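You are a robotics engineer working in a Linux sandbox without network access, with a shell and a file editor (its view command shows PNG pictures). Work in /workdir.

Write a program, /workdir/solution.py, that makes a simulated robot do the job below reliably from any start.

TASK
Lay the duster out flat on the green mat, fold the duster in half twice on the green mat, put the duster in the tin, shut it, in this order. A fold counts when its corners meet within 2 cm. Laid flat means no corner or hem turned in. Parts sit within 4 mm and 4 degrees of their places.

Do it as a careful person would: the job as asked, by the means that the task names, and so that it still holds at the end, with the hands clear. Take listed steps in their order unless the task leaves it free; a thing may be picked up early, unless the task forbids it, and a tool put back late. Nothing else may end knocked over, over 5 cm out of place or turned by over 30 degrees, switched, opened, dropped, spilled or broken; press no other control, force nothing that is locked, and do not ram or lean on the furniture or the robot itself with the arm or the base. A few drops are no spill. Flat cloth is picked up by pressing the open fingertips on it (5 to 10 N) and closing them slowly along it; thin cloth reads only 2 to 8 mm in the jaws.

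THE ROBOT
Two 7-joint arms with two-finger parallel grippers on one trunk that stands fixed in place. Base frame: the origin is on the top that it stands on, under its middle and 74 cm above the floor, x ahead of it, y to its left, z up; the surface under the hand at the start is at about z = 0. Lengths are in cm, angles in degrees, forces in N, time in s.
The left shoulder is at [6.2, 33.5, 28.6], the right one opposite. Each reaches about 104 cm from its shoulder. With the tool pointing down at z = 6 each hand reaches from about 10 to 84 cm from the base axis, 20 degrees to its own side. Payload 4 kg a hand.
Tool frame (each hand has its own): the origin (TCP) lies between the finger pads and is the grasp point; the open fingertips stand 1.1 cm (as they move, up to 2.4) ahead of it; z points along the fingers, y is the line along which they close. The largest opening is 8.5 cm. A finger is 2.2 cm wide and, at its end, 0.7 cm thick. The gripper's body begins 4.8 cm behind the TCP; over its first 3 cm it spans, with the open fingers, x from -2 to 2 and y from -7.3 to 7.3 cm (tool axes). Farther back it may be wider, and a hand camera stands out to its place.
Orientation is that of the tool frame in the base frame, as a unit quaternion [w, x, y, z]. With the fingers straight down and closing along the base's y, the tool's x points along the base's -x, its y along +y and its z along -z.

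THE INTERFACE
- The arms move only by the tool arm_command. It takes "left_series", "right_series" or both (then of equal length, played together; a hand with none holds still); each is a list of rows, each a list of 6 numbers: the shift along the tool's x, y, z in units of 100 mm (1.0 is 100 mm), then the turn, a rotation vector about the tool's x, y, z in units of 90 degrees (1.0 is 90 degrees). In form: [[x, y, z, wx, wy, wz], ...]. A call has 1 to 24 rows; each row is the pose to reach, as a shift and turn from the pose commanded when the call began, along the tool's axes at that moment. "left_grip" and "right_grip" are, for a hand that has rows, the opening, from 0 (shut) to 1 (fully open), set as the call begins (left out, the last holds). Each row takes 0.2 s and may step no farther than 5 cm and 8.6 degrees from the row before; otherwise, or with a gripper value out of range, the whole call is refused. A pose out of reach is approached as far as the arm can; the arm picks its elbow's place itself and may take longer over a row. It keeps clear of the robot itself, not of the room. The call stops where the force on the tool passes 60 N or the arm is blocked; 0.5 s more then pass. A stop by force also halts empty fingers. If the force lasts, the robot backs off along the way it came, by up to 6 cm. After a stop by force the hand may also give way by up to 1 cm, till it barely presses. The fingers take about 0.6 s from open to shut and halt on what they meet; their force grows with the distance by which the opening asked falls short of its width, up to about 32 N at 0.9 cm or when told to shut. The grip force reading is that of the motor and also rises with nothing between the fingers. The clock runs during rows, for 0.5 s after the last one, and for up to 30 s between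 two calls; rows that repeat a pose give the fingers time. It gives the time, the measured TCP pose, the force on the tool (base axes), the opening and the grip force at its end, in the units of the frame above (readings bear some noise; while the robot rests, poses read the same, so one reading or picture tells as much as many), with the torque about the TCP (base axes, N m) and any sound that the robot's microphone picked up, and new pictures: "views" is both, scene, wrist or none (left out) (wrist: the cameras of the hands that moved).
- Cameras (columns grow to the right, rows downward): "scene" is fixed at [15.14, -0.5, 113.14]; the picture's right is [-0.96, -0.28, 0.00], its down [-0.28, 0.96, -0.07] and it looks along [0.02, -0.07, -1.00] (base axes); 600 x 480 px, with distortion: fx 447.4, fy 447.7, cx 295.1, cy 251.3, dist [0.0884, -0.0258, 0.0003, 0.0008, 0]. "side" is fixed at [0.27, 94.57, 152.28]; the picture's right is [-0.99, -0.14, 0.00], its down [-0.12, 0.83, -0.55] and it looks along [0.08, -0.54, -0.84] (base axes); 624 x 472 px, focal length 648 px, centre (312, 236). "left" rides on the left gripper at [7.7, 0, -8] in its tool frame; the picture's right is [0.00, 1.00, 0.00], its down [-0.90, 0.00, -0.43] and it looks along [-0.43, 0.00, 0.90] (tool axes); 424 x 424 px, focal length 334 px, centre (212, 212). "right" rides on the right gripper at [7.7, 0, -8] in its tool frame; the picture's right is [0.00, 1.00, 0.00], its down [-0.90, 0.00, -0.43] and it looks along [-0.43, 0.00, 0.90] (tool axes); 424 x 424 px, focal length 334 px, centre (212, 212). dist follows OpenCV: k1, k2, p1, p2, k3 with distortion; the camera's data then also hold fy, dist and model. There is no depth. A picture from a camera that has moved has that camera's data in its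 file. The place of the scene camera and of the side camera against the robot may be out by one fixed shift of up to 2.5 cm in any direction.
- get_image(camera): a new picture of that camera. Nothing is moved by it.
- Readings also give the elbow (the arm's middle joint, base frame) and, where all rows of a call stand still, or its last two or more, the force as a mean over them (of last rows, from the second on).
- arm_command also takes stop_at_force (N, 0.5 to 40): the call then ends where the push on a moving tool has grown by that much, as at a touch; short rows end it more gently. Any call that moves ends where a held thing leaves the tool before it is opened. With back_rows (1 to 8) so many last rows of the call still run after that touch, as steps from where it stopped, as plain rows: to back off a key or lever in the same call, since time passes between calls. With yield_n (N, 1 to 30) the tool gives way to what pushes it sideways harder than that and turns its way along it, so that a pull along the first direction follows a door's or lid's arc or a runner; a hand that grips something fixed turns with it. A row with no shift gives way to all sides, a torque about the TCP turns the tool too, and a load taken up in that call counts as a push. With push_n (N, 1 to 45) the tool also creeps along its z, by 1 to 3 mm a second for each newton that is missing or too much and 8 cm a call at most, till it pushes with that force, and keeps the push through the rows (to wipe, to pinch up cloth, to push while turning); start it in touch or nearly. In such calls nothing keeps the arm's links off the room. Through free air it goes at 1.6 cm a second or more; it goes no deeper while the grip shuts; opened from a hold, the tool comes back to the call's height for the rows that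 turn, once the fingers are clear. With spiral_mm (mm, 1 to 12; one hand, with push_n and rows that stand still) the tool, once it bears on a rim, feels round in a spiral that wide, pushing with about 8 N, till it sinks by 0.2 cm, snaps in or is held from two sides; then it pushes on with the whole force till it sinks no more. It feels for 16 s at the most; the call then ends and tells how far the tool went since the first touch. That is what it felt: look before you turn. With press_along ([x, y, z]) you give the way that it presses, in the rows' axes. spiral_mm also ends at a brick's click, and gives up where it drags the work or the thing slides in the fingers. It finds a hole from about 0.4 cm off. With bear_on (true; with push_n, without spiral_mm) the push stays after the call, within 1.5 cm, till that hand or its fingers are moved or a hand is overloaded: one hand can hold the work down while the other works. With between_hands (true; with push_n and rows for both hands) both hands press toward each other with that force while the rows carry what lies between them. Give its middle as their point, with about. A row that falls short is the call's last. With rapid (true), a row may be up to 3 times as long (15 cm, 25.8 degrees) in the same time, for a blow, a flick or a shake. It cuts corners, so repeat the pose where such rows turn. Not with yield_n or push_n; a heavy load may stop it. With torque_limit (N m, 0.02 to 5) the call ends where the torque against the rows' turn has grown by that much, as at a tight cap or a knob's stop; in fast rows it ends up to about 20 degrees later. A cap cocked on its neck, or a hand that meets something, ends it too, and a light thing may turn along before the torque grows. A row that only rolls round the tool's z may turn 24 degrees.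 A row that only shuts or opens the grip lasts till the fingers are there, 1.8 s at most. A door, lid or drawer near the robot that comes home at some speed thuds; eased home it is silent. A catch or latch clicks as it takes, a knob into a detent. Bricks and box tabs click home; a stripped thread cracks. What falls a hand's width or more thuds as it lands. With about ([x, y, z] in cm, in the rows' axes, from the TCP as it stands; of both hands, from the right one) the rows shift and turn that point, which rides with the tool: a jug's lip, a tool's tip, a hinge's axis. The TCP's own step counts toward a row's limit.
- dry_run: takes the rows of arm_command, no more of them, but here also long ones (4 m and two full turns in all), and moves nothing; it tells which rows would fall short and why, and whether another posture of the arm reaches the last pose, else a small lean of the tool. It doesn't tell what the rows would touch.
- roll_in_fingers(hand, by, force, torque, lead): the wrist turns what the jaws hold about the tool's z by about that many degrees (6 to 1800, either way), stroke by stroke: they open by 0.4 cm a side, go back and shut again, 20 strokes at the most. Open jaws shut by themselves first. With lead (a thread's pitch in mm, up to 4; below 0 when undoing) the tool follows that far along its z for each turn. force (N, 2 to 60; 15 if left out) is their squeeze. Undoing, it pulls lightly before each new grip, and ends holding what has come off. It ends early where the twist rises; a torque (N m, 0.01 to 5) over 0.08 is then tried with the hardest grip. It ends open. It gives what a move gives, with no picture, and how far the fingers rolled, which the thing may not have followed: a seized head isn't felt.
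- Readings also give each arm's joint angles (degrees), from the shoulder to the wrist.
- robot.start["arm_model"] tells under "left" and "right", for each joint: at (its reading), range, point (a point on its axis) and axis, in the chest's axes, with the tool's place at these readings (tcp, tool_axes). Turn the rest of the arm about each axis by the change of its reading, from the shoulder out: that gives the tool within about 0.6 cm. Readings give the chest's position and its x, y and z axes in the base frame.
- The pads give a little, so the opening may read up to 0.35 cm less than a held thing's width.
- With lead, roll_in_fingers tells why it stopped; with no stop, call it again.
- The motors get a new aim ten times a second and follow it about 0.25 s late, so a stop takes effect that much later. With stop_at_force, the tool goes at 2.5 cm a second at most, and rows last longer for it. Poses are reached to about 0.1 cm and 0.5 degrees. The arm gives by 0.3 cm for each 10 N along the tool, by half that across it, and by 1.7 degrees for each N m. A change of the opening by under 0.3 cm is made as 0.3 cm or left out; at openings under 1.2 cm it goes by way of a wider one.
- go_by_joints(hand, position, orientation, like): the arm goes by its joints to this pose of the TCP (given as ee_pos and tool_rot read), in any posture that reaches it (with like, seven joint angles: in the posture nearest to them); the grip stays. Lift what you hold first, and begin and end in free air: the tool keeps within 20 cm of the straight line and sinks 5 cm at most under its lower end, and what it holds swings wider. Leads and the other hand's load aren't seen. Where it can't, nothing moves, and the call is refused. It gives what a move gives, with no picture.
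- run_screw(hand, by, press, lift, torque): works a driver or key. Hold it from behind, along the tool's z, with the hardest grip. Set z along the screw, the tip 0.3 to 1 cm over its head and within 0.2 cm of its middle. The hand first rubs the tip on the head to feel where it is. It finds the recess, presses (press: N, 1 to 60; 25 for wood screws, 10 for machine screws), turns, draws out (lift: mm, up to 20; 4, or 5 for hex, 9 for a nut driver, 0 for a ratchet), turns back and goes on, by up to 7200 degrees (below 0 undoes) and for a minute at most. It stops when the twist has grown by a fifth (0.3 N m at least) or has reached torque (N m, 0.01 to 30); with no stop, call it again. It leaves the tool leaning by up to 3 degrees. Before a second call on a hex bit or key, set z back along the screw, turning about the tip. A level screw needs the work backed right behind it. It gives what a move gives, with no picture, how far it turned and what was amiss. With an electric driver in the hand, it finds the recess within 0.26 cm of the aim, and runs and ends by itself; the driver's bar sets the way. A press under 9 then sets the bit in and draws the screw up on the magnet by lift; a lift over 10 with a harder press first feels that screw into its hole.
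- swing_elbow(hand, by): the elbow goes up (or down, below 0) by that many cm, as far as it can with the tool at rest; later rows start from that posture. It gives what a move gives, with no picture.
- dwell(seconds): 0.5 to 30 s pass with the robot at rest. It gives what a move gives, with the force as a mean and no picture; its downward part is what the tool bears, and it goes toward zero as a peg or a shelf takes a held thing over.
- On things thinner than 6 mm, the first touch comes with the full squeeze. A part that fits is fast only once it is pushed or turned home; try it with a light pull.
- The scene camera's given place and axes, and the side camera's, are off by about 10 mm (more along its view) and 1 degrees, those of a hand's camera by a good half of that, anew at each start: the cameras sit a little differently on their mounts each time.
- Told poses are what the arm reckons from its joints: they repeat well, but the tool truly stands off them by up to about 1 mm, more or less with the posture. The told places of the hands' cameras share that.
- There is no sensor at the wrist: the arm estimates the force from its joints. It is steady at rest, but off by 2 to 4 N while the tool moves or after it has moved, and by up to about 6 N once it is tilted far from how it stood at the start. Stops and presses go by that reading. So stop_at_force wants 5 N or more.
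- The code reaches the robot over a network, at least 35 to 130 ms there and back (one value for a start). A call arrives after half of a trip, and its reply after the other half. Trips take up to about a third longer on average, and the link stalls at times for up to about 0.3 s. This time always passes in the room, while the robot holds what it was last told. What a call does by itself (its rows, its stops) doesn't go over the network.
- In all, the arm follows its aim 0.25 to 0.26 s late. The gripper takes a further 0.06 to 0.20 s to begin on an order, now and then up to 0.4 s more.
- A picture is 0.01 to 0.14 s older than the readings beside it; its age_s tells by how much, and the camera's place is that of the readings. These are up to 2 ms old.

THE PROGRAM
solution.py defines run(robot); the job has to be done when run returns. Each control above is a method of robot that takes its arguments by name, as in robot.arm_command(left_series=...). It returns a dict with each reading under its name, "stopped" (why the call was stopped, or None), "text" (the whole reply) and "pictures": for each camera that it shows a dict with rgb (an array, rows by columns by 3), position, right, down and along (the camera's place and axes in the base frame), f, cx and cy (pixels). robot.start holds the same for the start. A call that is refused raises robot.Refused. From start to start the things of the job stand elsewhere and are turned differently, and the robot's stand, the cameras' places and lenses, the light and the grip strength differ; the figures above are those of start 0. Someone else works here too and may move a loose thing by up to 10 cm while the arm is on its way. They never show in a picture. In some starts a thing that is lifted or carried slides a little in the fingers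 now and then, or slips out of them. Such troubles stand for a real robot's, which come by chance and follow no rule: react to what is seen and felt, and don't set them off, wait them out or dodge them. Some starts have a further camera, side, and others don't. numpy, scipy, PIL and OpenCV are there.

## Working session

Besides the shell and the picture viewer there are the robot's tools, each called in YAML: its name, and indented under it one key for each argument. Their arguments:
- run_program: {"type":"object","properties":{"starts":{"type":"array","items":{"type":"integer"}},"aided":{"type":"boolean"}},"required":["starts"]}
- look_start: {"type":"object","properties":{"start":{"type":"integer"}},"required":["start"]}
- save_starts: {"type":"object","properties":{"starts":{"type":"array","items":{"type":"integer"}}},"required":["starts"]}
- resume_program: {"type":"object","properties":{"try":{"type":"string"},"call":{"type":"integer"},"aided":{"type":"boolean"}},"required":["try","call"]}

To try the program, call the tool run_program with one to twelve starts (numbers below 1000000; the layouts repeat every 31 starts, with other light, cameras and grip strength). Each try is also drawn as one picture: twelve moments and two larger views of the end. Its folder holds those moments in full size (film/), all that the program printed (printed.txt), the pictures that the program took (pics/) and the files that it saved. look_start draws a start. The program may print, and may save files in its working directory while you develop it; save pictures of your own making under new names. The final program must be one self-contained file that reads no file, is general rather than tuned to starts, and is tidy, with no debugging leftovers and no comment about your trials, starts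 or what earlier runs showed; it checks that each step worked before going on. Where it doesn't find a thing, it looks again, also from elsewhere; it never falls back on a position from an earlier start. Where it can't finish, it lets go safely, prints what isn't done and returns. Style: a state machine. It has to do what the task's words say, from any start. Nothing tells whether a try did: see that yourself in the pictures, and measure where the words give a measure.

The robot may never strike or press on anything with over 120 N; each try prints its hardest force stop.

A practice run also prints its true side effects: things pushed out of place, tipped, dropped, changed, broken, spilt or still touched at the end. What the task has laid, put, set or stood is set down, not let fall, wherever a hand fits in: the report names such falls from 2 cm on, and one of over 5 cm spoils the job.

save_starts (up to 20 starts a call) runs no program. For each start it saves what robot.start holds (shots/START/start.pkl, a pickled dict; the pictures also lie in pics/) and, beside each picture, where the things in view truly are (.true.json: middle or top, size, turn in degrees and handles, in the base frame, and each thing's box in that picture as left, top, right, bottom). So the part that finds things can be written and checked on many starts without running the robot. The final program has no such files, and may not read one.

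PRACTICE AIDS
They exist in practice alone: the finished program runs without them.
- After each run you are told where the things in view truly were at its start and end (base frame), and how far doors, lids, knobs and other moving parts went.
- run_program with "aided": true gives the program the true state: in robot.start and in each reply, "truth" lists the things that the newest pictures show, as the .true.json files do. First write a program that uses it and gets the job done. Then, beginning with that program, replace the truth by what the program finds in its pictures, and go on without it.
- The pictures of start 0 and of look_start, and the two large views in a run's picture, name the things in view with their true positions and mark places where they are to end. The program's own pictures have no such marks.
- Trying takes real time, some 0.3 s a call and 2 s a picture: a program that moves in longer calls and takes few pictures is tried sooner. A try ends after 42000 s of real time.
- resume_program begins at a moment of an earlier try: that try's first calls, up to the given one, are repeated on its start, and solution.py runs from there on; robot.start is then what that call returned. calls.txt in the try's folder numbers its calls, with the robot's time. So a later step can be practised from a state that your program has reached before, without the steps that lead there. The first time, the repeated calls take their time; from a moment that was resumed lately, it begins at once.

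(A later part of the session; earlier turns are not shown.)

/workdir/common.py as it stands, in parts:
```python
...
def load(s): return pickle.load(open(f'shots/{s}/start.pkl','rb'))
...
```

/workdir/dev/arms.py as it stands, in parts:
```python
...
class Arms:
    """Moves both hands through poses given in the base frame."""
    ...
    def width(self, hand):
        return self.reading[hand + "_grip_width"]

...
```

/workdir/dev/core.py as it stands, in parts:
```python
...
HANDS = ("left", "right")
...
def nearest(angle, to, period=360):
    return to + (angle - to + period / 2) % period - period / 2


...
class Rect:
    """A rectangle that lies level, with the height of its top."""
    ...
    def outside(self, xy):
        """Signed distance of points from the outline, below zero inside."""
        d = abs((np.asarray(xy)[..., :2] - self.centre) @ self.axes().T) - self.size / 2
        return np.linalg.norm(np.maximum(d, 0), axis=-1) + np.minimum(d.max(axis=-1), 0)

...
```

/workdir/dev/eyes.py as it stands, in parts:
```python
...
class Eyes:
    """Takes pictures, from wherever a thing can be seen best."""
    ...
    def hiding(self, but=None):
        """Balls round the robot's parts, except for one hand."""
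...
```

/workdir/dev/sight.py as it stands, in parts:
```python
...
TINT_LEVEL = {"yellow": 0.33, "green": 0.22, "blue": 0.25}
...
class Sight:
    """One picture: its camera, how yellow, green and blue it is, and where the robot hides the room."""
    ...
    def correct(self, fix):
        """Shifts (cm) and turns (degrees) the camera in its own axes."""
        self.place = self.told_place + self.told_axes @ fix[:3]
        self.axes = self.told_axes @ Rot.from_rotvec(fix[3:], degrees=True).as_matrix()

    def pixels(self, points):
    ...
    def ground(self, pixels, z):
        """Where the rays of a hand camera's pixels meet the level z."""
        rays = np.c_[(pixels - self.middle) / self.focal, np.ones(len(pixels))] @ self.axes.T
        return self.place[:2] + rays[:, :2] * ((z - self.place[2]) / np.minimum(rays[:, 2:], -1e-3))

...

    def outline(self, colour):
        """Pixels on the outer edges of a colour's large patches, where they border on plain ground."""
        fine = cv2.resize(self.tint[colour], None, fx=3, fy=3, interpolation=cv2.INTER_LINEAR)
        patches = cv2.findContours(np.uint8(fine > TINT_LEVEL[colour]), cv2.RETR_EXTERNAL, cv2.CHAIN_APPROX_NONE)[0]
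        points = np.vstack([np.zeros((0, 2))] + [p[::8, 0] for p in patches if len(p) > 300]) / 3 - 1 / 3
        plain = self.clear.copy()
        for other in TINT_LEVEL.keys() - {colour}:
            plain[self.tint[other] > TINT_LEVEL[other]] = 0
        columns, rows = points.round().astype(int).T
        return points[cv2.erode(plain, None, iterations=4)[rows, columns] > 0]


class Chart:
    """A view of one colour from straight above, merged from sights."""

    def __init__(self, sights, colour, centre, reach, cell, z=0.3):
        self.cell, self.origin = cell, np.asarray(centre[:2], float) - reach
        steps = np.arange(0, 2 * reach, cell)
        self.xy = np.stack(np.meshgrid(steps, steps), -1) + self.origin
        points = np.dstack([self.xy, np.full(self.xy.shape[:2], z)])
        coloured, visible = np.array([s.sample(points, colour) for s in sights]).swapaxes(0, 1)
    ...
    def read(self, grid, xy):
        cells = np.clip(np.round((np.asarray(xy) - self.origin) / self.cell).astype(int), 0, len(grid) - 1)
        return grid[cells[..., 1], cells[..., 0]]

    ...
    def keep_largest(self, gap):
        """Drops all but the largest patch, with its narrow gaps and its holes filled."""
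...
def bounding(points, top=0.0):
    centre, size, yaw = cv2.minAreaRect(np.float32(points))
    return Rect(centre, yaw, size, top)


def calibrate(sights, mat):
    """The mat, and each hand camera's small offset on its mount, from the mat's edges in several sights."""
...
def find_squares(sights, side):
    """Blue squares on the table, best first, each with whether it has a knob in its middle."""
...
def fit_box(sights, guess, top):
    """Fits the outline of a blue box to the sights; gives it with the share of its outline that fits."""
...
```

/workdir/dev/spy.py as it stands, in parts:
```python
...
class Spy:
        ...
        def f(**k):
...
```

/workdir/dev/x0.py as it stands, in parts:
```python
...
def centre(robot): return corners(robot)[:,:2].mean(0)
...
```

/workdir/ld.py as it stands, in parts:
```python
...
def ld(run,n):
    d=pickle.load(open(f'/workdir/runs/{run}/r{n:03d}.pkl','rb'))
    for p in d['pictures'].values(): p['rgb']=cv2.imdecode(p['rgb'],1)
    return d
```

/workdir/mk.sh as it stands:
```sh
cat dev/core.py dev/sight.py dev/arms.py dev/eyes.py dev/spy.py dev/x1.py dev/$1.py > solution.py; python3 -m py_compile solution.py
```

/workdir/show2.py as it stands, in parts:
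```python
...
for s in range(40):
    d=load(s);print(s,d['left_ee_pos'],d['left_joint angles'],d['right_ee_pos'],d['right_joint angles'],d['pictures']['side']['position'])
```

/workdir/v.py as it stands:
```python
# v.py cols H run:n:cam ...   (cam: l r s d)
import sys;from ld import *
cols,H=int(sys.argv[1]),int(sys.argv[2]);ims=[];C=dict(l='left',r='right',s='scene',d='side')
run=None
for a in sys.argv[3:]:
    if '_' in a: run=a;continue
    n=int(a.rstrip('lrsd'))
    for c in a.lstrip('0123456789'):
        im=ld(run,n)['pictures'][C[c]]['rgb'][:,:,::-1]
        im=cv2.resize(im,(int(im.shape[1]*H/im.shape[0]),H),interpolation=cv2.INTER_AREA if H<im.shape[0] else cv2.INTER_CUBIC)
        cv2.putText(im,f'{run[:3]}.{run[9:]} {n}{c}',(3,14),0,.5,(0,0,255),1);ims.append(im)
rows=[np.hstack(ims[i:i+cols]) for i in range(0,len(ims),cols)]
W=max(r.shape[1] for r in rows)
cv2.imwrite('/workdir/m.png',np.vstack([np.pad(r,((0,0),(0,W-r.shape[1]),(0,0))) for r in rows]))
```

```bash
cd /workdir; python3 v.py 5 380 014_start0 3s 5r 7r 9r 12r 15l 17l 20l 22l; cat ld.py
```

```text
import pickle,cv2,glob,numpy as np
def ld(run,n):
    d=pickle.load(open(f'/workdir/runs/{run}/r{n:03d}.pkl','rb'))
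    for p in d['pictures'].values(): p['rgb']=cv2.imdecode(p['rgb'],1)
    return d
```

View /workdir/m.png

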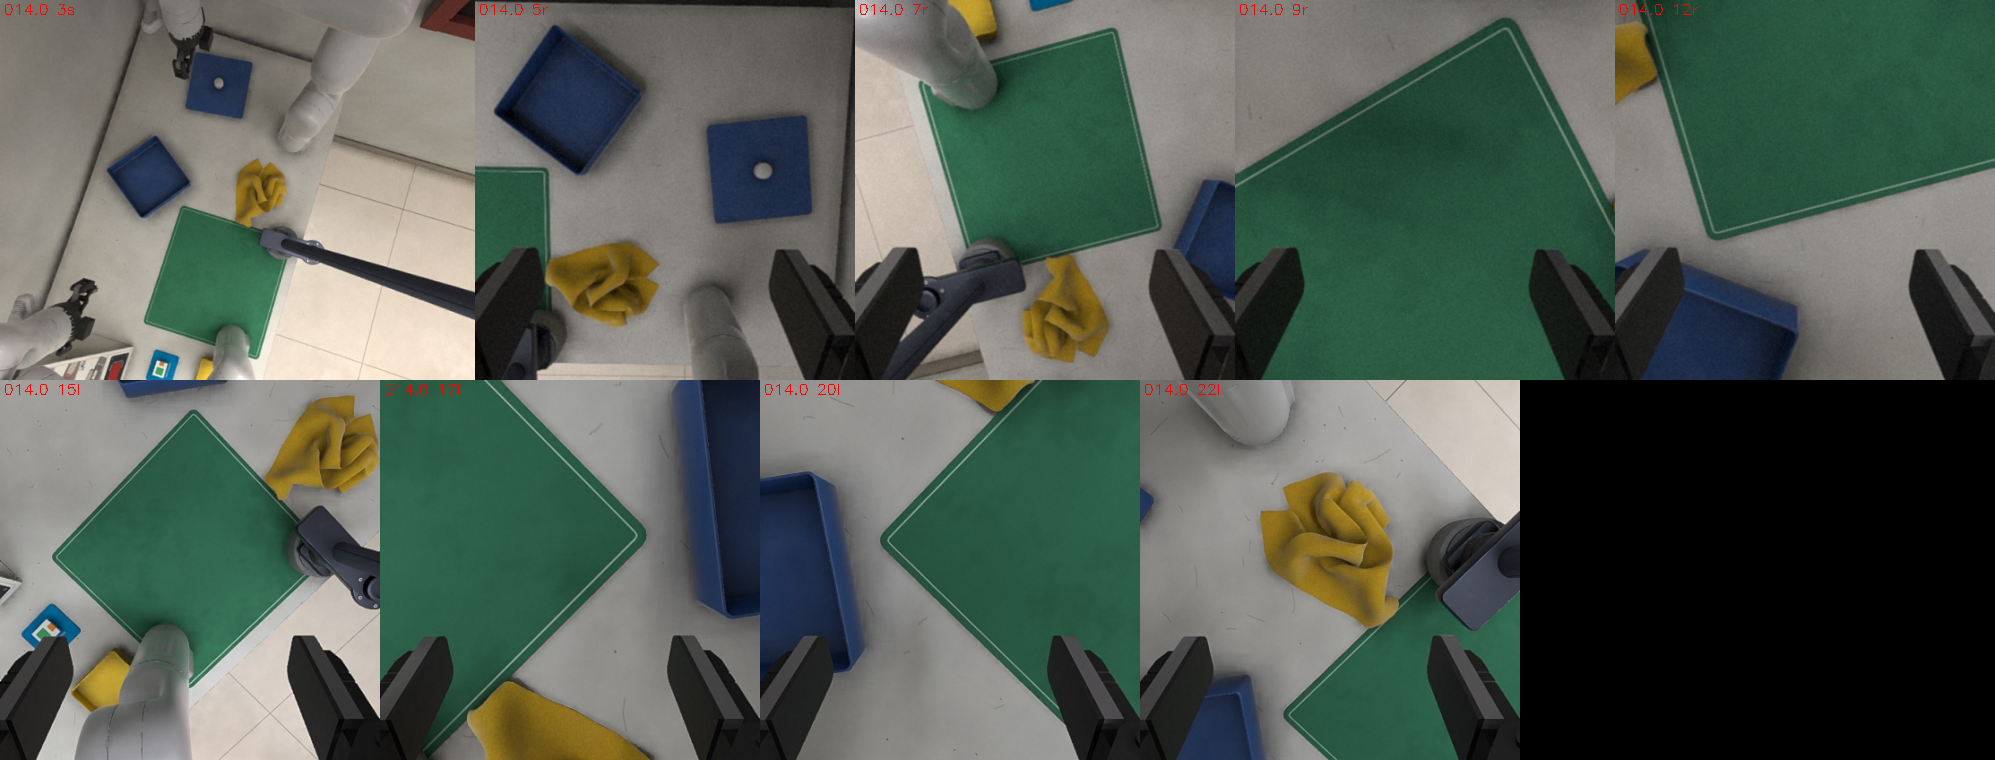

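```bash
cd /workdir; cat > off.py <<'E'
import glob,re,sys,time
from ld import *
exec(''.join(open(f'/workdir/dev/{n}.py').read() for n in ('core','sight','arms','eyes')))
class R0: pass
def nums(run): return sorted(int(f[-7:-4]) for f in glob.glob(f'/workdir/runs/{run}/r*.pkl'))
def replay(run,fixes=None,only=None):
    r=R0(); r.start=ld(run,0); a=Arms(r); e=Eyes(r,a); out={}
    if fixes: e.fixes.update(fixes)
    for n in nums(run)[1:]:
        if only and n not in only: continue
        d=ld(run,n)
        if 'left_ee_pos' in d: a.reading=d
        for c,p in d['pictures'].items():
            s=Sight(p,e.gains[c],e.fixes[c],e.hiding(c),a.width(c) if c in HANDS else None); s.rgb=p['rgb']; s.cam=c; s.truth={t['name']:t for t in d.get('truth',[])}; s.n=n
            out[n,c]=s
    return out,{t['name']:t for t in r.start.get('truth',[])}
E
cat > t5.py <<'E'
from off import *
for run in sorted(glob.glob('runs/014_*')):
    run=run[5:]; S,T=replay(run); L=list(S.values())
    t=time.process_time()
    ch=Chart([L[2],L[5]],'green',(15,15),40,0.4).keep_largest(1.5); m0=bounding(ch.rim,0.2)
    mat,fx=calibrate([(s.cam,s) for s in L[1:8]],m0)
    for s in L[1:]: s.correct(fx[s.cam])
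    t1=time.process_time()
    print(run,'mat0',m0.centre.round(2),round(m0.yaw,1),m0.size.round(1),'mat',mat.centre.round(2),round(mat.yaw,2),mat.size.round(2),{h:f.round(2).tolist() for h,f in fx.items()},round(t1-t,1))
    for sq,knob in find_squares([L[1]],18.7):
        b,q=fit_box([L[1]],sq,1.5 if knob else 5.0)
        tr=T['tin lid' if knob else 'tin']
        c=np.array(tr['centre'] if 'centre' in tr else tr['middle'])
        print('   ',knob,(b.centre-c[:2]).round(2),round(nearest(b.yaw-tr.get('turn',tr.get('yaw',0)),0,90),1),b.size[0].round(2),round(q,2))
print(T)
E
python3 t5.py
```

```text
014_start0 mat0 [14.8 17. ] -0.0 [36.4 37.6] mat [14.32 16.85] 1.0 [36.02 36.91] {'left': [0.61, -0.59, 1.05, -1.27, 0.42, -0.81], 'right': [1.74, -0.52, 1.16, -0.8, -1.81, -1.53]} 0.4
    False [-0.34  0.67] 0.7 18.32 0.79
    True [0.24 1.02] 0.8 17.77 0.88
014_start1 mat0 [15.23 17.89] 0.8 [36.8 37.5] mat [14.14 17.19] 1.35 [36.33 37.21] {'left': [0.79, -1.11, 0.26, -1.6, 0.92, -1.35], 'right': [0.94, -0.2, 1.11, 0.31, -1.9, -1.57]} 0.4
    False [-0.43  1.18] 0.9 18.27 0.88
    True [0.06 1.17] 1.6 18.22 1.0
014_start2 mat0 [14.8 18.6] 0.0 [34.8 37.6] mat [14.89 16.77] 0.49 [36.17 37.18] {'left': [0.28, -0.69, 0.35, 0.68, 1.08, -0.84], 'right': [1.41, -1.32, -2.65, -1.27, -1.49, 0.09]} 0.3
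    False [-0.    0.24] 0.4 18.49 1.0
    True [0.08 0.33] 0.5 18.4 0.88
014_start27 mat0 [15. 17.] 90.0 [36.8 36. ] mat [14.56 17.13] 91.39 [36.68 35.37] {'left': [-0.05, -0.28, 0.47, -1.39, 0.96, -1.51], 'right': [1.22, -0.93, 0.78, -0.57, -1.6, -2.09]} 0.5
    False [-0.55  0.43] 1.3 18.06 0.67
    True [0.22 1.07] 1.1 18.0 1.0
014_start4 mat0 [14.4 18.2] 90.0 [38.4 36.4] mat [14.57 17.25] 91.27 [37.38 35.67] {'left': [1.1, -1.07, 2.99, -0.55, 0.65, -1.93], 'right': [1.33, -0.57, 0.72, 0.24, -1.42, -1.67]} 0.4
    False [-0.18  0.85] 1.1 18.43 1.0
    True [0.61 1.04] 1.3 18.06 0.75
014_start8 mat0 [15.07 16.27] 1.2 [36.6 36.9] mat [14.49 16.98] 0.95 [35.22 36.1 ] {'left': [-0.51, -0.25, 2.16, -1.18, 0.28, -0.13], 'right': [1.37, -0.95, 2.05, -0.54, -1.99, -0.74]} 0.3
    False [ 0.15 -0.1 ] 0.2 17.41 0.71
    True [-0.01  1.11] 1.1 17.64 1.0
{'duster': {'name': 'duster', 'centre': [9.6, -16.4, 2.0], 'corners': [[18.0, -19.9, 4.0], [14.7, -4.0, 0.2], [2.2, -18.0, 0.1], [8.7, -26.4, 0.5]], 'top_z': 5.8, 'own_corners': [[4.8, -12.3, 0.2], [8.7, -26.4, 0.5], [11.3, -25.2, 2.4], [14.7, -4.0, 0.2]], 'lies_open': 0.33}, 'green mat': {'name': 'green mat', 'top': [15.0, 17.0, 0.2], 'size': [37.6, 36.6], 'yaw': -90.0}, 'tin': {'name': 'tin', 'centre': [34.8, -1.2, 2.7], 'size': [18.6, 18.6, 5.0], 'yaw': 165.0, 'tilt': 1, 'foot_top_z': [0.0, 5.4]}, 'tin lid': {'name': 'tin lid', 'centre': [37.7, -36.8, 1.8], 'size': [18.8, 18.8, 3.5], 'yaw': -156.0, 'tilt': 0, 'foot_top_z': [0.0, 3.5]}}
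```

```bash
cd /workdir; cat > t6.py <<'E'
from off import *
S,T=replay(sys.argv[1]); L=list(S.values()); ims=[]
for s in L[1:9]:
    im=cv2.resize(s.rgb[:,:,::-1],None,fx=1.15,fy=1.15)
    for col,c in (('green',(0,0,255)),('blue',(0,255,255))):
        for p in s.outline(col): cv2.circle(im,tuple(int(round(v*1.15)) for v in p),1,c,-1)
    ims.append(im)
cv2.imwrite('m.png',np.vstack([np.hstack(ims[:4]),np.hstack(ims[4:])]))
E
python3 t6.py 014_start8
```

```text
(no output)
```

View /workdir/m.png

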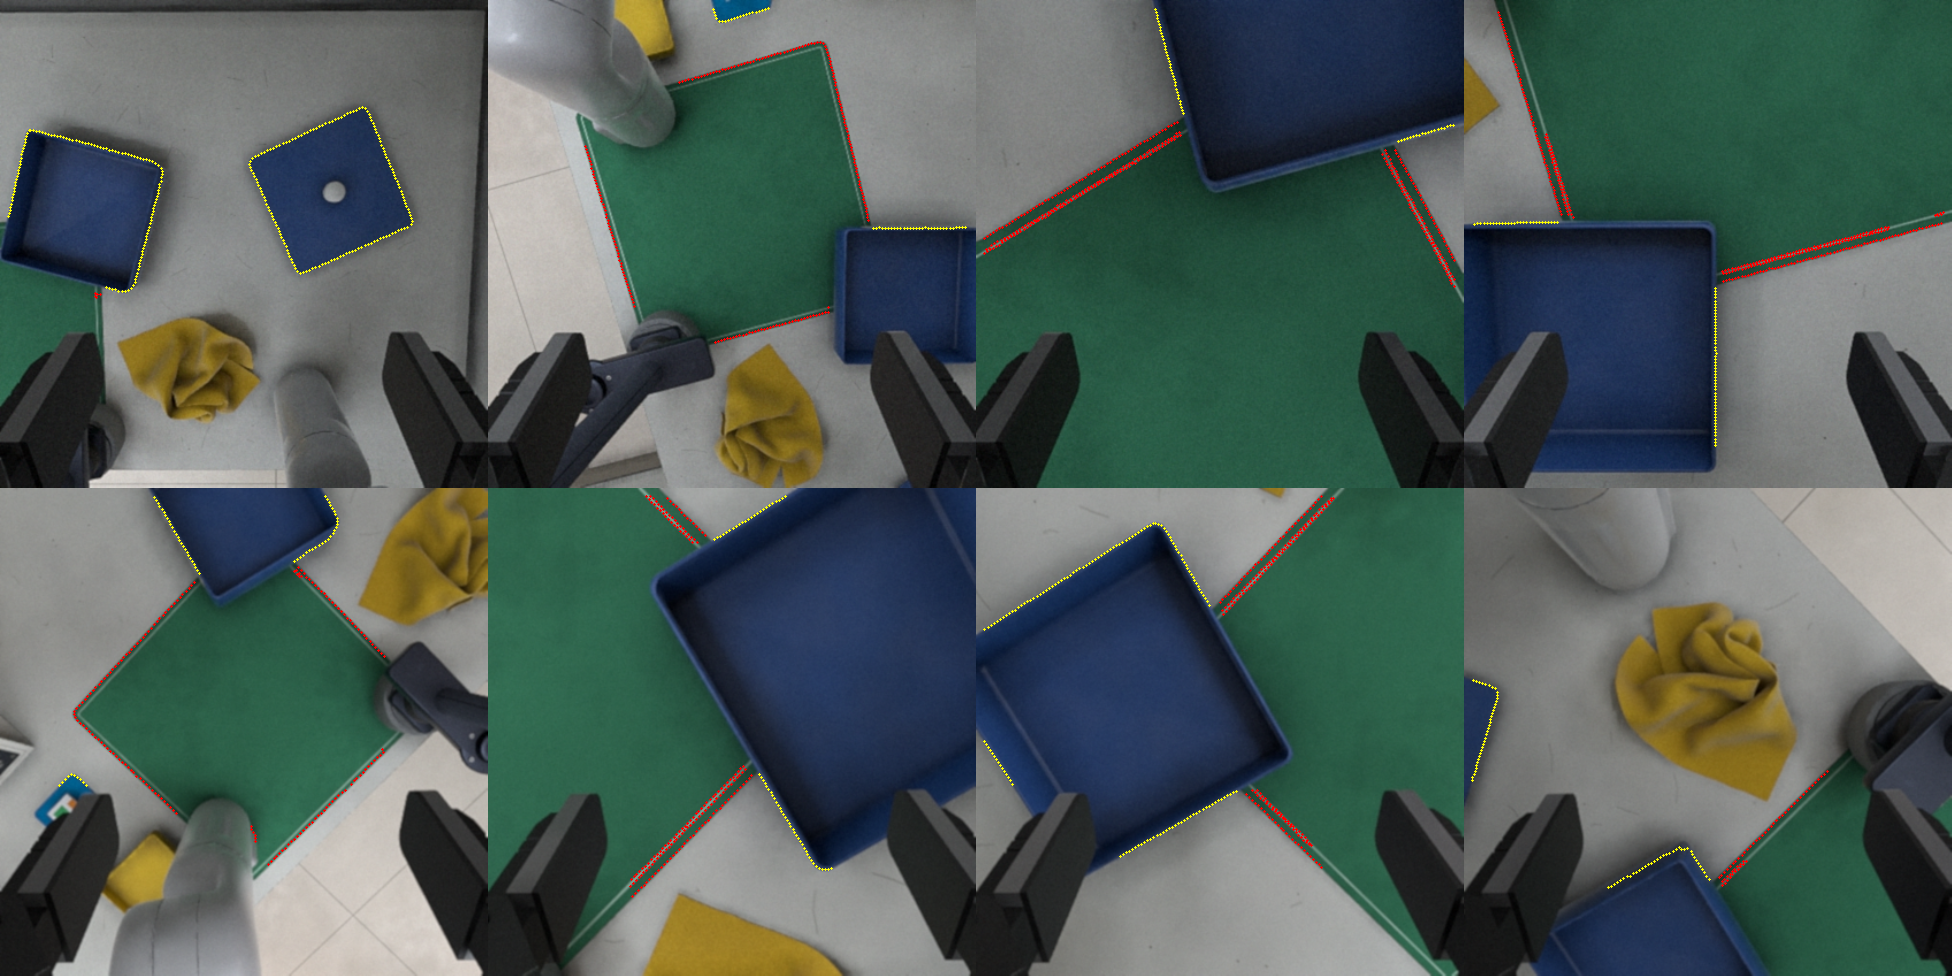

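```bash
cd /workdir; python3 - <<'E'
s=open('dev/sight.py').read()
a=s.index('    def outline(self');b=s.index('class Chart')
s=s[:a]+'''    def outline(self, colour):
        """Pixels on the outer edges of a colour's large patches, where nothing lies over them."""
        fine = np.uint8(cv2.resize(self.tint[colour], None, fx=3, fy=3) > TINT_LEVEL[colour])
        fine = cv2.morphologyEx(fine, cv2.MORPH_CLOSE, cv2.getStructuringElement(cv2.MORPH_ELLIPSE, (25, 25)))
        patches = cv2.findContours(fine, cv2.RETR_EXTERNAL, cv2.CHAIN_APPROX_NONE)[0]
        points = np.vstack([np.zeros((0, 2))] + [p[::8, 0] for p in patches if len(p) > 300]) / 3 - 1 / 3
        plain = self.clear.copy()
        for other in {"yellow", "blue"} - {colour}:
            plain[self.tint[other] > TINT_LEVEL[other]] = 0
        columns, rows = points.round().astype(int).T
        return points[cv2.erode(plain, None, iterations=4)[rows, columns] > 0]


'''+s[b:]
open('dev/sight.py','w').write(s)
E
python3 t5.py | head -18
cat > t7.py <<'E'
from off import *
S,T=replay(sys.argv[1]); L=list(S.values()); mat=Rect((15,17),0,(36.6,37.6),0.2)
for s in L[1:9]:
    g=s.ground(s.outline('green'),0.2); d=mat.outside(g); out=[]
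    for name,m in (('x+',(g[:,0]>32)&(abs(g[:,1]-17)<17)),('x-',(g[:,0]<-2)&(abs(g[:,1]-17)<17)),('y+',(g[:,1]>34)&(abs(g[:,0]-15)<16)),('y-',(g[:,1]<0)&(abs(g[:,0]-15)<16))):
        m&=abs(d)<2.5
        if m.sum()>8: out.append(f'{name} n{m.sum()} {np.percentile(d[m],[10,50,90]).round(2)}')
    print(s.n,s.cam,s.place.round(0),out)
E
python3 t7.py 014_start0;python3 t7.py 014_start2
```

```text
014_start0 mat0 [14.8 17. ] -0.0 [36.4 37.6] mat [15.17 16.93] -0.27 [36.59 37.64] {'left': [0.46, -0.24, 0.06, -0.46, -0.11, 0.44], 'right': [0.14, 0.27, 0.35, 0.09, 0.32, -0.04]} 0.3
    False [-0.03 -0.03] -0.8 18.02 0.79
    True [-0.1  -0.11] -0.5 18.45 1.0
014_start1 mat0 [15.23 17.89] 0.8 [36.8 37.5] mat [15.11 16.94] -0.13 [36.65 37.68] {'left': [1.08, -0.16, -0.29, 0.07, 0.14, 0.08], 'right': [-0.3, 0.02, 0.57, 0.44, 0.05, 0.19]} 0.4
    False [0.02 0.11] -0.2 18.24 0.96
    True [-0.09  0.05] 0.1 18.55 1.0
014_start2 mat0 [14.8 18.6] 0.0 [34.8 37.6] mat [15.14 16.95] -0.06 [36.48 37.51] {'left': [0.73, -0.78, -0.12, 0.64, 0.37, -0.43], 'right': [0.43, -0.27, -2.24, -0.22, -0.19, 0.7]} 0.4
    False [ 0.02 -0.33] 0.1 18.33 1.0
    True [-0.08 -0.02] -0.0 18.44 0.83
014_start27 mat0 [15. 17.] 90.0 [36.8 36. ] mat [15.16 16.92] 89.88 [37.64 36.6 ] {'left': [0.21, 0.83, -0.78, 0.33, 0.23, -0.27], 'right': [0.19, -0.62, -0.52, -0.41, -0.03, -0.24]} 0.4
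    False [ 0.05 -0.15] 0.1 18.39 0.79
    True [-0.07 -0.  ] -0.6 18.59 1.0
014_start4 mat0 [14.4 18.2] 90.0 [38.4 36.4] mat [15.1  17.03] 89.79 [37.76 36.75] {'left': [0.48, -0.58, 1.27, 0.07, 0.7, -0.45], 'right': [0.24, -0.37, 0.36, 0.37, 0.34, -0.01]} 0.4
    False [ 0.01 -0.02] -0.2 18.44 1.0
    True [-0.01  0.12] -0.2 18.46 0.83
014_start8 mat0 [15.07 16.27] 1.2 [36.6 36.9] mat [15.18 16.95] -0.27 [36.53 37.57] {'left': [-0.35, 0.68, 0.05, 0.11, -0.41, 1.03], 'right': [-0.08, -0.23, 0.07, 0.07, -0.09, 0.69]} 0.4
    False [0.36 0.4 ] -0.5 18.54 0.75
    True [-0.11 -0.05] -0.2 18.5 1.0
5 right [ 35. -24.  58.] ['x+ n25 [0.29 0.33 0.37]', 'y- n21 [-0.56 -0.5  -0.47]']
7 right [15. 16. 56.] ['x+ n76 [-0.23 -0.14 -0.04]', 'x- n51 [0.26 0.32 0.42]', 'y+ n42 [0.31 0.36 0.41]', 'y- n27 [-0.22 -0.1  -0.06]']
9 right [27. 10. 26.] ['x+ n104 [0.53 0.61 0.67]', 'y- n66 [0.1  0.14 0.18]']
12 right [27. 10. 32.] ['x+ n108 [-0.21 -0.12 -0.06]', 'y- n65 [0.46 0.51 0.55]']
15 left [18. 15. 56.] ['x+ n57 [0.54 0.63 0.7 ]', 'x- n38 [-0.62 -0.6  -0.58]', 'y+ n30 [0.02 0.07 0.11]', 'y- n30 [-0.01  0.01  0.04]']
17 left [28.  3. 26.] ['x+ n57 [-0.22 -0.2  -0.18]', 'y- n53 [-0.15 -0.12 -0.09]']
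20 left [28.  3. 32.] ['x+ n58 [0.34 0.38 0.42]', 'y- n45 [0.47 0.5  0.53]']
22 left [ 11. -14.  40.] ['y- n38 [0.58 0.6  0.62]']
5 right [ 35. -24.  57.] ['x+ n23 [-0.52 -0.47 -0.42]', 'y- n20 [0.97 1.02 1.07]']
7 right [15. 16. 55.] ['x+ n77 [-1.13 -0.98 -0.86]', 'x- n54 [-0.63 -0.52 -0.41]', 'y+ n44 [-1.01 -0.91 -0.81]', 'y- n43 [-0.64 -0.57 -0.52]']
9 right [27. 10. 25.] ['x+ n108 [-0.77 -0.64 -0.51]', 'y- n76 [-1.44 -1.37 -1.29]']
12 right [28. 10. 31.] ['x+ n108 [-0.25 -0.13 -0.02]', 'y- n91 [-0.38 -0.26 -0.15]']
15 left [17. 16. 56.] ['x+ n59 [-0.38 -0.21 -0.05]', 'x- n40 [-0.    0.07  0.13]', 'y+ n25 [1.61 1.66 1.77]', 'y- n23 [-1.78 -1.74 -1.7 ]']
17 left [28.  3. 26.] ['x+ n36 [-1.29 -1.25 -1.21]', 'y- n64 [0.05 0.12 0.18]']
20 left [28.  3. 32.] ['x+ n63 [1.49 1.56 1.65]', 'y- n61 [-0.32 -0.25 -0.17]']
22 left [  7. -17.  40.] ['y- n51 [0.09 0.15 0.21]']
```

```bash
cd /workdir; for r in 008_start3 009_start34 010_start34 011_start34 012_start34 013_start34; do echo $r $(ls runs/$r | grep pkl | tr -d 'rpkl.' | tr '\n' ' '); done; cat dev/e5.py; cat o.py
```

```text
008_start3 000 003 006 011 014 015 017 018 020 022 023 025
009_start34 000 004 007 009 012 013 015 016 018 020 022 024 027 028
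010_start34 000 003 006 009 012 022 024 036 038 040 043
011_start34 000 003 006 010 013 016 019 022
012_start34 000 003 006 009 012 015 016 018 021 023 025 027 029 031 033
013_start34 000 003 006 007 009 012 014 016 018 020 022 024 026
def one(a,h,O):
    C,s=O; s=s+np.minimum(ball_gap(arm_balls(h,C),a.balls(OTHER[h])),2.5); return C[s.argmax()]
def let_go(a,h):
    b=a.force(h)[2]; p=a.where(h); p[2]=0.2
    a.touch({h:p}); a.press(h,4+np.clip(b,-1,4),5,grip={h:4},views='wrist'); go(a,{h:a.where(h)+UP*10},False)
def run(robot):
    robot,a=setup(robot)
    try: work(robot,a)
    except Trouble: pass
def work(robot,a):
    c=corners(robot)[:,:2]; th=heading(c[0]-c[1])
    go(a,{'right':pose([14,-2],28,90)})
    g=one(a,'left',hem_options(a,'left',c[0]+9*unit(heading(c[3]-c[0])),th+180))
    if not grab(a,{'left':g},['left']): return
    w=a.where('left'); go(a,{'left':[w+UP,w+UP+np.r_[5.5*unit(th)+[0,1.0],0,0,0,0]]},step=1.5); let_go(a,'left')
    c=corners(robot)[:,:2]; th=heading(c[0]-c[1])
    g=pair2(a,[hem_options(a,'left',c[0]-2.6*unit(th),th+90),hem_options(a,'right',c[1]+2.6*unit(th),th+90)])
    if not grab(a,g,['right']): return False
    go(a,{'right':a.where('right')+np.r_[2.2*unit(th),1.5,0,0,0]},step=1.5,views='both')
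    c=corners(robot)[:,:2]; g['left']=one(a,'left',hem_options(a,'left',c[0]-2.6*unit(th),th+90))
    if not grab(a,g,['left']): return False
    b=Bar(a); T=Rect((15.5,16.2),25,28)
    b.lift()
    b.go([(T.at(4,-7),18),(T.at(4,-6),32,25)],views='wrist',step=2.5)
    b.span=stretch(a,27)-0.3; a.hold(HANDS,2,views='wrist')
    b.go([(T.at(4,-24),30,25),(T.at(4,-19),24,25),(T.at(2,-10),21,25),(T.at(0,-1),14,25),(T.at(0,8),6,25),(T.at(0,13),1.5,25)],views='wrist',step=2.5)
    release(a); survey(a); return True
# o.py run:n:cam ... ortho views of the mat, x up, y left
import sys;from ld import *;from common import ortho,proj
C=dict(l='left',r='right',s='scene',d='side');ims=[];res=float(sys.argv[2]);cols=int(sys.argv[1])
x0,x1,y0,y1=-6,40,-8,40
for a in sys.argv[3:]:
    if a.startswith('@'): x0,x1,y0,y1=map(float,a[1:].split(','));continue
    if '_' in a: run=a;continue
    n=int(a.rstrip('lrsd'));d=ld(run,n)
    for c in a.lstrip('0123456789'):
        im=ortho(d['pictures'][C[c]],x0,x1,y0,y1,res,0.3)[:,:,::-1].copy()
        for t in d.get('truth',[]):
            if t['name']=='duster':
                for i,p in enumerate(t['own_corners']):
                    q=(int((y1-p[1])/res),int((x1-p[0])/res));cv2.circle(im,q,3,(0,0,255),-1);cv2.putText(im,str(i),q,0,.5,(255,255,255),1)
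        cv2.putText(im,f'{run[:3]}.{run[9:]} {n}{c}',(3,14),0,.5,(0,0,255),1);ims.append(im)
rows=[np.hstack(ims[i:i+cols]) for i in range(0,len(ims),cols)]
W=max(r.shape[1] for r in rows)
cv2.imwrite('/workdir/m.png',np.vstack([np.pad(r,((0,0),(0,W-r.shape[1]),(0,0))) for r in rows]))
```

View /workdir/runs/009_start34/film.png

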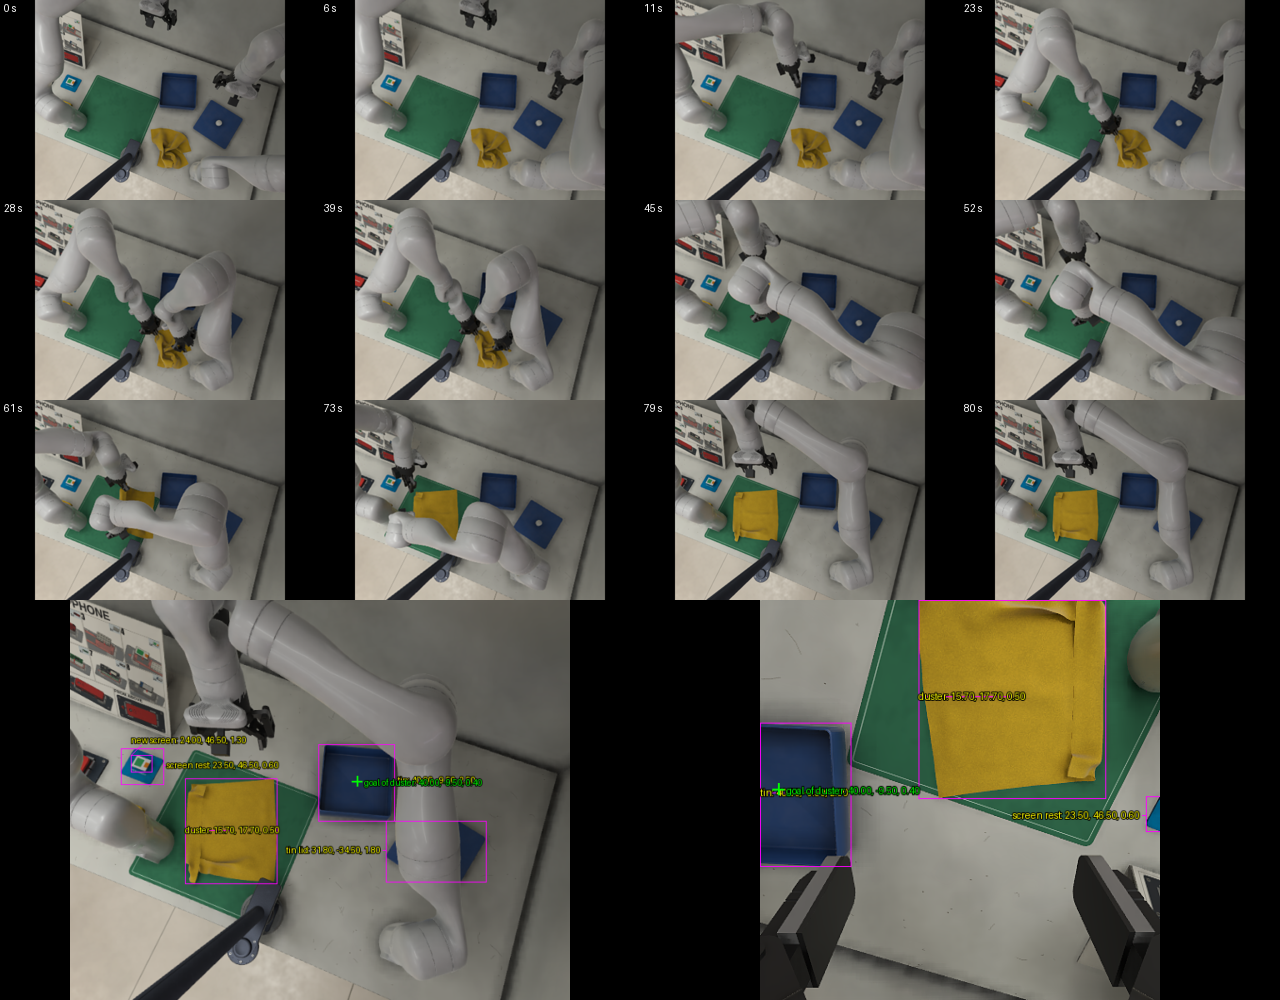

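```bash
cd /workdir; python3 - <<'E'
from ld import *
for r in ('010_start34','012_start34','013_start34'):
    import glob
    for f in sorted(glob.glob(f'runs/{r}/r*.pkl')):
        d=pickle.load(open(f,'rb')); t=[t for t in d.get('truth',[]) if t['name']=='duster']
        print(r,f[-7:-4],list(d['pictures']),d.get('left_ee_pos'),d.get('right_ee_pos'),t and (t[0]['own_corners'],t[0]['lies_open']))
E
```

```text
010_start34 000 ['scene', 'right', 'left'] [44.98, 24.98, 32.34] [27.29, 13.09, 34.29] ([[33.6, 12.0, 0.3], [8.2, 0.8, 0.3], [0.5, 18.9, 1.2], [24.4, 27.4, 2.1]], 0.79)
010_start34 003 ['right'] [44.97, 25.0, 32.34] [9.32, 3.77, 3.83] ([[33.6, 12.0, 0.3], [8.2, 0.8, 0.3], [0.5, 18.9, 1.2], [24.4, 27.4, 2.1]], 0.79)
010_start34 006 ['right'] [44.97, 25.0, 32.35] [9.43, 3.95, 2.85] ([[32.6, 10.9, 0.3], [8.1, 0.8, 0.9], [0.3, 19.0, 1.4], [24.4, 27.0, 2.0]], 0.76)
010_start34 009 ['left'] [31.37, 12.77, 3.5] [9.43, 3.95, 2.85] ([[32.6, 10.9, 0.3], [8.1, 0.8, 0.9], [0.3, 19.0, 1.4], [24.4, 27.0, 2.0]], 0.76)
010_start34 012 ['left'] [31.33, 12.63, 2.72] [9.47, 3.96, 2.9] ([[32.9, 11.9, 0.3], [8.1, 0.8, 0.7], [0.3, 19.0, 1.4], [24.3, 26.5, 2.2]], 0.73)
010_start34 022 ['right', 'left'] [28.81, 25.44, 17.43] [2.58, 20.3, 16.98] ([[30.4, 24.5, 15.1], [30.1, 10.1, 2.1], [41.2, 2.9, 2.2], [24.8, 11.5, 0.3]], 0.29)
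010_start34 024 ['right', 'left'] [27.52, 31.22, 23.43] [1.35, 24.2, 22.82] ([[29.1, 30.2, 21.2], [22.1, 20.8, 0.3], [41.4, 16.3, 2.4], [19.4, 22.3, 2.7]], 0.26)
010_start34 036 ['right', 'left'] [32.96, 6.1, 6.03] [7.17, 2.08, 6.09] ([[33.8, 5.8, 3.8], [23.1, 27.5, 0.3], [38.7, 18.4, 0.1], [32.0, 20.8, 0.3]], 0.36)
010_start34 038 ['left'] [33.01, 6.16, 2.71] [7.14, 2.11, 6.1] ([[36.1, 7.6, 0.7], [23.3, 27.6, 0.3], [38.7, 18.4, 0.1], [32.0, 20.8, 0.3]], 0.37)
010_start34 040 ['right'] [32.99, 6.17, 2.72] [7.24, 2.13, 6.04] ([[36.1, 7.6, 0.7], [23.3, 27.6, 0.3], [38.7, 18.4, 0.1], [32.0, 20.8, 0.3]], 0.37)
010_start34 043 ['scene', 'right', 'left'] [44.96, 25.02, 32.31] [29.39, 13.1, 38.25] ([[36.3, 6.4, 1.3], [23.3, 27.6, 0.3], [38.7, 18.4, 0.1], [32.0, 20.8, 0.3]], 0.37)
012_start34 000 ['scene', 'right', 'left'] [44.98, 24.98, 32.34] [27.29, 13.09, 34.29] ([[33.6, 12.0, 0.3], [8.2, 0.8, 0.3], [0.5, 18.9, 1.2], [24.4, 27.4, 2.1]], 0.79)
012_start34 003 ['left'] [27.8, 19.15, 3.69] [13.98, -1.98, 30.33] ([[33.6, 12.0, 0.3], [8.2, 0.8, 0.3], [0.5, 18.9, 1.2], [24.4, 27.4, 2.1]], 0.79)
012_start34 006 ['left'] [27.74, 19.18, 2.86] [13.98, -1.97, 30.33] ([[33.1, 14.3, 0.3], [8.9, 0.7, 0.3], [0.5, 19.2, 1.7], [24.9, 26.2, 2.1]], 0.76)
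012_start34 009 ['left'] [32.76, 22.37, 2.58] [13.98, -1.98, 30.33] ([[38.7, 16.2, 0.1], [15.9, 1.9, 0.3], [2.8, 20.1, 2.3], [26.7, 27.8, 1.9]], 0.76)
012_start34 012 ['right'] [32.73, 22.4, 12.39] [18.06, 3.44, 3.64] ([[38.7, 16.2, 0.1], [15.9, 1.9, 0.3], [2.8, 20.1, 2.3], [26.7, 27.7, 1.9]], 0.76)
012_start34 015 ['right'] [32.72, 22.4, 12.39] [17.96, 3.58, 2.76] ([[38.6, 15.4, 0.1], [17.1, 2.8, 0.2], [2.8, 20.2, 2.3], [26.7, 27.7, 1.9]], 0.76)
012_start34 016 ['scene', 'right'] [32.73, 22.4, 12.39] [19.87, 4.63, 4.02] ([[38.6, 15.4, 0.1], [19.4, 4.0, 0.3], [2.8, 20.1, 2.2], [26.7, 27.7, 1.9]], 0.73)
012_start34 018 ['left'] [36.29, 14.18, 3.58] [19.85, 4.62, 3.99] ([[38.6, 15.4, 0.1], [19.4, 4.0, 0.3], [2.8, 20.1, 2.2], [26.7, 27.7, 1.9]], 0.73)
012_start34 021 ['left'] [36.29, 14.16, 2.56] [19.85, 4.62, 3.99] ([[37.4, 14.5, 0.0], [19.4, 4.0, 0.3], [3.1, 19.9, 2.2], [26.7, 27.8, 1.9]], 0.72)
012_start34 023 ['right', 'left'] [30.35, 16.49, 34.37] [13.1, 8.46, 34.29] ([[31.0, 16.6, 30.8], [13.3, 8.2, 30.4], [7.5, 8.7, 8.4], [31.6, 21.3, 8.1]], 0.18)
012_start34 025 ['right', 'left'] [30.76, 16.63, 34.27] [12.76, 8.27, 34.2] ([[31.5, 16.8, 30.8], [13.0, 8.0, 30.3], [7.5, 8.1, 8.3], [32.0, 20.1, 7.9]], 0.15)
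012_start34 027 ['right', 'left'] [19.82, 31.51, 3.41] [1.79, 22.97, 3.6] ([[19.9, 32.6, 0.8], [0.9, 23.3, 0.3], [5.2, 2.4, 0.4], [30.7, 13.2, 0.5]], 0.85)
012_start34 029 ['left'] [19.88, 31.54, 2.93] [1.8, 22.96, 3.58] ([[21.4, 33.1, 0.5], [0.8, 23.3, 0.3], [5.2, 2.6, 0.4], [30.6, 13.2, 0.5]], 0.87)
012_start34 031 ['right'] [19.85, 31.53, 2.96] [1.75, 22.96, 2.93] ([[21.6, 33.2, 0.5], [0.5, 22.3, 0.7], [5.2, 2.7, 0.4], [30.5, 13.7, 0.5]], 0.87)
012_start34 033 ['scene', 'right', 'left'] [45.0, 25.07, 32.22] [29.29, 13.22, 38.18] ([[21.5, 33.2, 0.5], [0.4, 22.1, 0.8], [5.2, 2.7, 0.4], [30.5, 13.7, 0.5]], 0.87)
013_start34 000 ['scene', 'right', 'left'] [44.98, 24.98, 32.34] [27.29, 13.09, 34.29] ([[33.6, 12.0, 0.3], [8.2, 0.8, 0.3], [0.5, 18.9, 1.2], [24.4, 27.4, 2.1]], 0.79)
013_start34 003 ['right'] [44.97, 25.0, 32.35] [9.49, 4.06, 3.74] ([[33.6, 12.0, 0.3], [8.2, 0.8, 0.3], [0.5, 18.9, 1.2], [24.4, 27.4, 2.1]], 0.79)
013_start34 006 ['right'] [44.97, 25.0, 32.35] [9.48, 4.25, 2.81] ([[32.5, 10.8, 0.3], [8.1, 0.9, 1.2], [0.3, 19.0, 1.4], [24.4, 26.9, 2.0]], 0.76)
013_start34 007 ['scene', 'right'] [44.97, 25.0, 32.35] [11.5, 5.02, 3.94] ([[32.6, 10.9, 0.3], [9.1, 2.2, 1.9], [0.3, 18.9, 1.4], [24.4, 26.9, 2.0]], 0.74)
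013_start34 009 ['left'] [29.61, 11.98, 3.66] [11.45, 5.0, 3.91] ([[32.6, 10.9, 0.3], [9.1, 2.2, 1.9], [0.3, 19.0, 1.4], [24.4, 26.9, 2.0]], 0.74)
013_start34 012 ['left'] [29.74, 12.14, 2.86] [11.46, 5.02, 3.91] ([[32.8, 11.1, 0.7], [9.1, 2.2, 1.8], [0.2, 19.1, 1.5], [24.4, 25.8, 2.1]], 0.71)
013_start34 014 ['right', 'left'] [31.08, 18.58, 34.35] [13.62, 8.32, 34.32] ([[34.5, 17.7, 32.7], [12.1, 7.2, 30.5], [10.4, 7.8, 7.7], [35.0, 17.2, 7.5]], 0.18)
013_start34 016 ['right', 'left'] [20.7, 33.12, 20.3] [0.8, 20.84, 20.08] ([[24.1, 32.3, 18.6], [27.9, 22.7, 3.3], [30.9, 24.1, 0.3], [31.8, 24.1, 1.9]], 0.22)
013_start34 018 ['right', 'left'] [19.41, 34.2, 31.19] [0.18, 22.69, 31.25] ([[23.1, 33.5, 30.7], [22.3, 30.1, 4.7], [26.7, 25.0, 3.3], [24.8, 32.3, 4.9]], 0.12)
013_start34 020 ['right', 'left'] [33.45, 11.25, 3.88] [14.42, -0.15, 3.59] ([[36.9, 10.5, 2.5], [24.2, 30.8, 1.8], [28.1, 25.9, 1.0], [27.3, 33.0, 0.3]], 0.28)
013_start34 022 ['left'] [33.49, 11.27, 2.83] [14.45, -0.15, 3.58] ([[37.3, 8.9, 0.8], [24.2, 30.8, 1.8], [28.1, 25.9, 1.0], [27.3, 33.0, 0.3]], 0.3)
013_start34 024 ['right'] [33.49, 11.27, 2.85] [14.51, -0.19, 2.34] ([[37.3, 8.9, 0.8], [24.2, 30.8, 1.8], [28.1, 25.9, 1.0], [27.3, 33.0, 0.3]], 0.3)
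013_start34 026 ['scene', 'right', 'left'] [45.06, 25.03, 32.29] [29.49, 13.29, 38.15] ([[37.1, 8.5, 0.1], [24.2, 30.8, 1.8], [28.1, 25.9, 1.0], [27.3, 33.0, 0.3]], 0.3)
```

View /workdir/runs/010_start34/film.png

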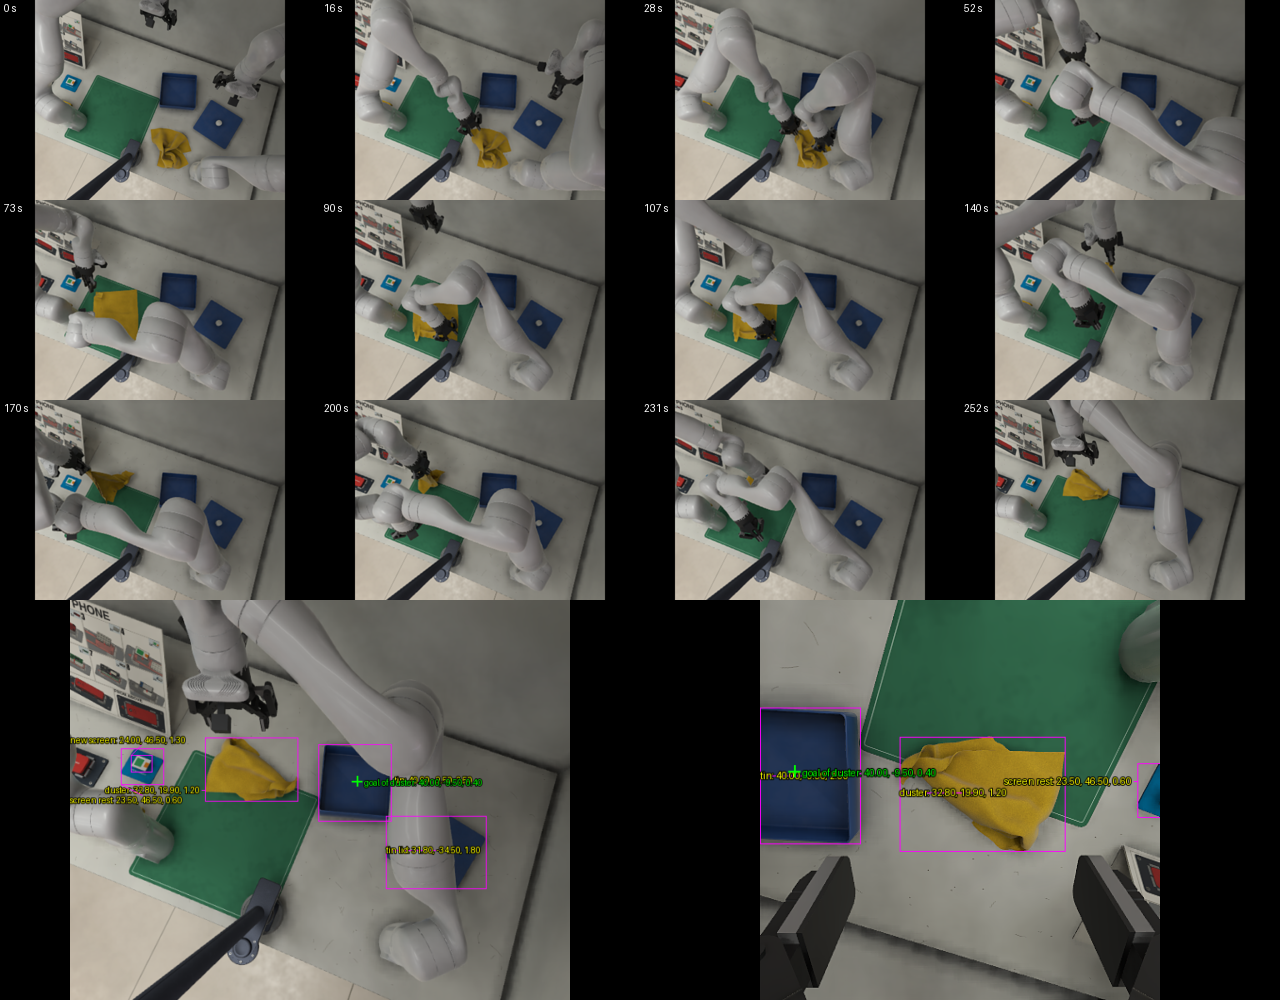

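```bash
cd /workdir; cat >> off.py <<'E'
def calib(run):
    S,T=replay(run); L=list(S.values())
    ch=Chart([L[2],L[5]],'green',(15,15),40,0.4).keep_largest(1.5); m0=bounding(ch.rim,0.2)
    mat,fx=calibrate([(s.cam,s) for s in L[1:8]],m0)
    for s in L[1:]: s.correct(fx[s.cam])
    return L,T
def topdown(s,ch,z=0.3):
    at=s.pixels(np.dstack([ch.xy,np.full(ch.xy.shape[:2],z)])).astype(np.float32)
    return cv2.remap(s.rgb[:,:,::-1],at,None,cv2.INTER_CUBIC)
def px(ch,p): return tuple(int(v) for v in np.round((np.asarray(p)[:2]-ch.origin)/ch.cell))
def show(ims,cols):
    ims=[np.ascontiguousarray(i) for i in ims]
    while len(ims)%cols: ims.append(0*ims[0])
    cv2.imwrite('/workdir/m.png',np.vstack([np.hstack(ims[i:i+cols]) for i in range(0,len(ims),cols)]))
def upright(im): return np.ascontiguousarray(im.transpose(1,0,2)[::-1,::-1])
E
cat > t8.py <<'E'
from off import *
ims=[]
for run in sorted(glob.glob('runs/014_*')):
    L,T=calib(run[5:]); s=L[8]; c=np.array(T['duster']['own_corners'])
    ch=Chart([s],'yellow',T['duster']['centre'],16,0.06).keep_largest(0.12)
    im=topdown(s,ch)
    for p in ch.rim[::4]: cv2.circle(im,px(ch,p),0,(255,0,0),-1)
    for i,p in enumerate(c): cv2.circle(im,px(ch,p),3,(0,0,255) if i==3 else (0,255,0) if i==2 else (255,255,255),-1)
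    ims.append(upright(im))
show(ims,3)
E
python3 t8.py
```

```text
(no output)
```

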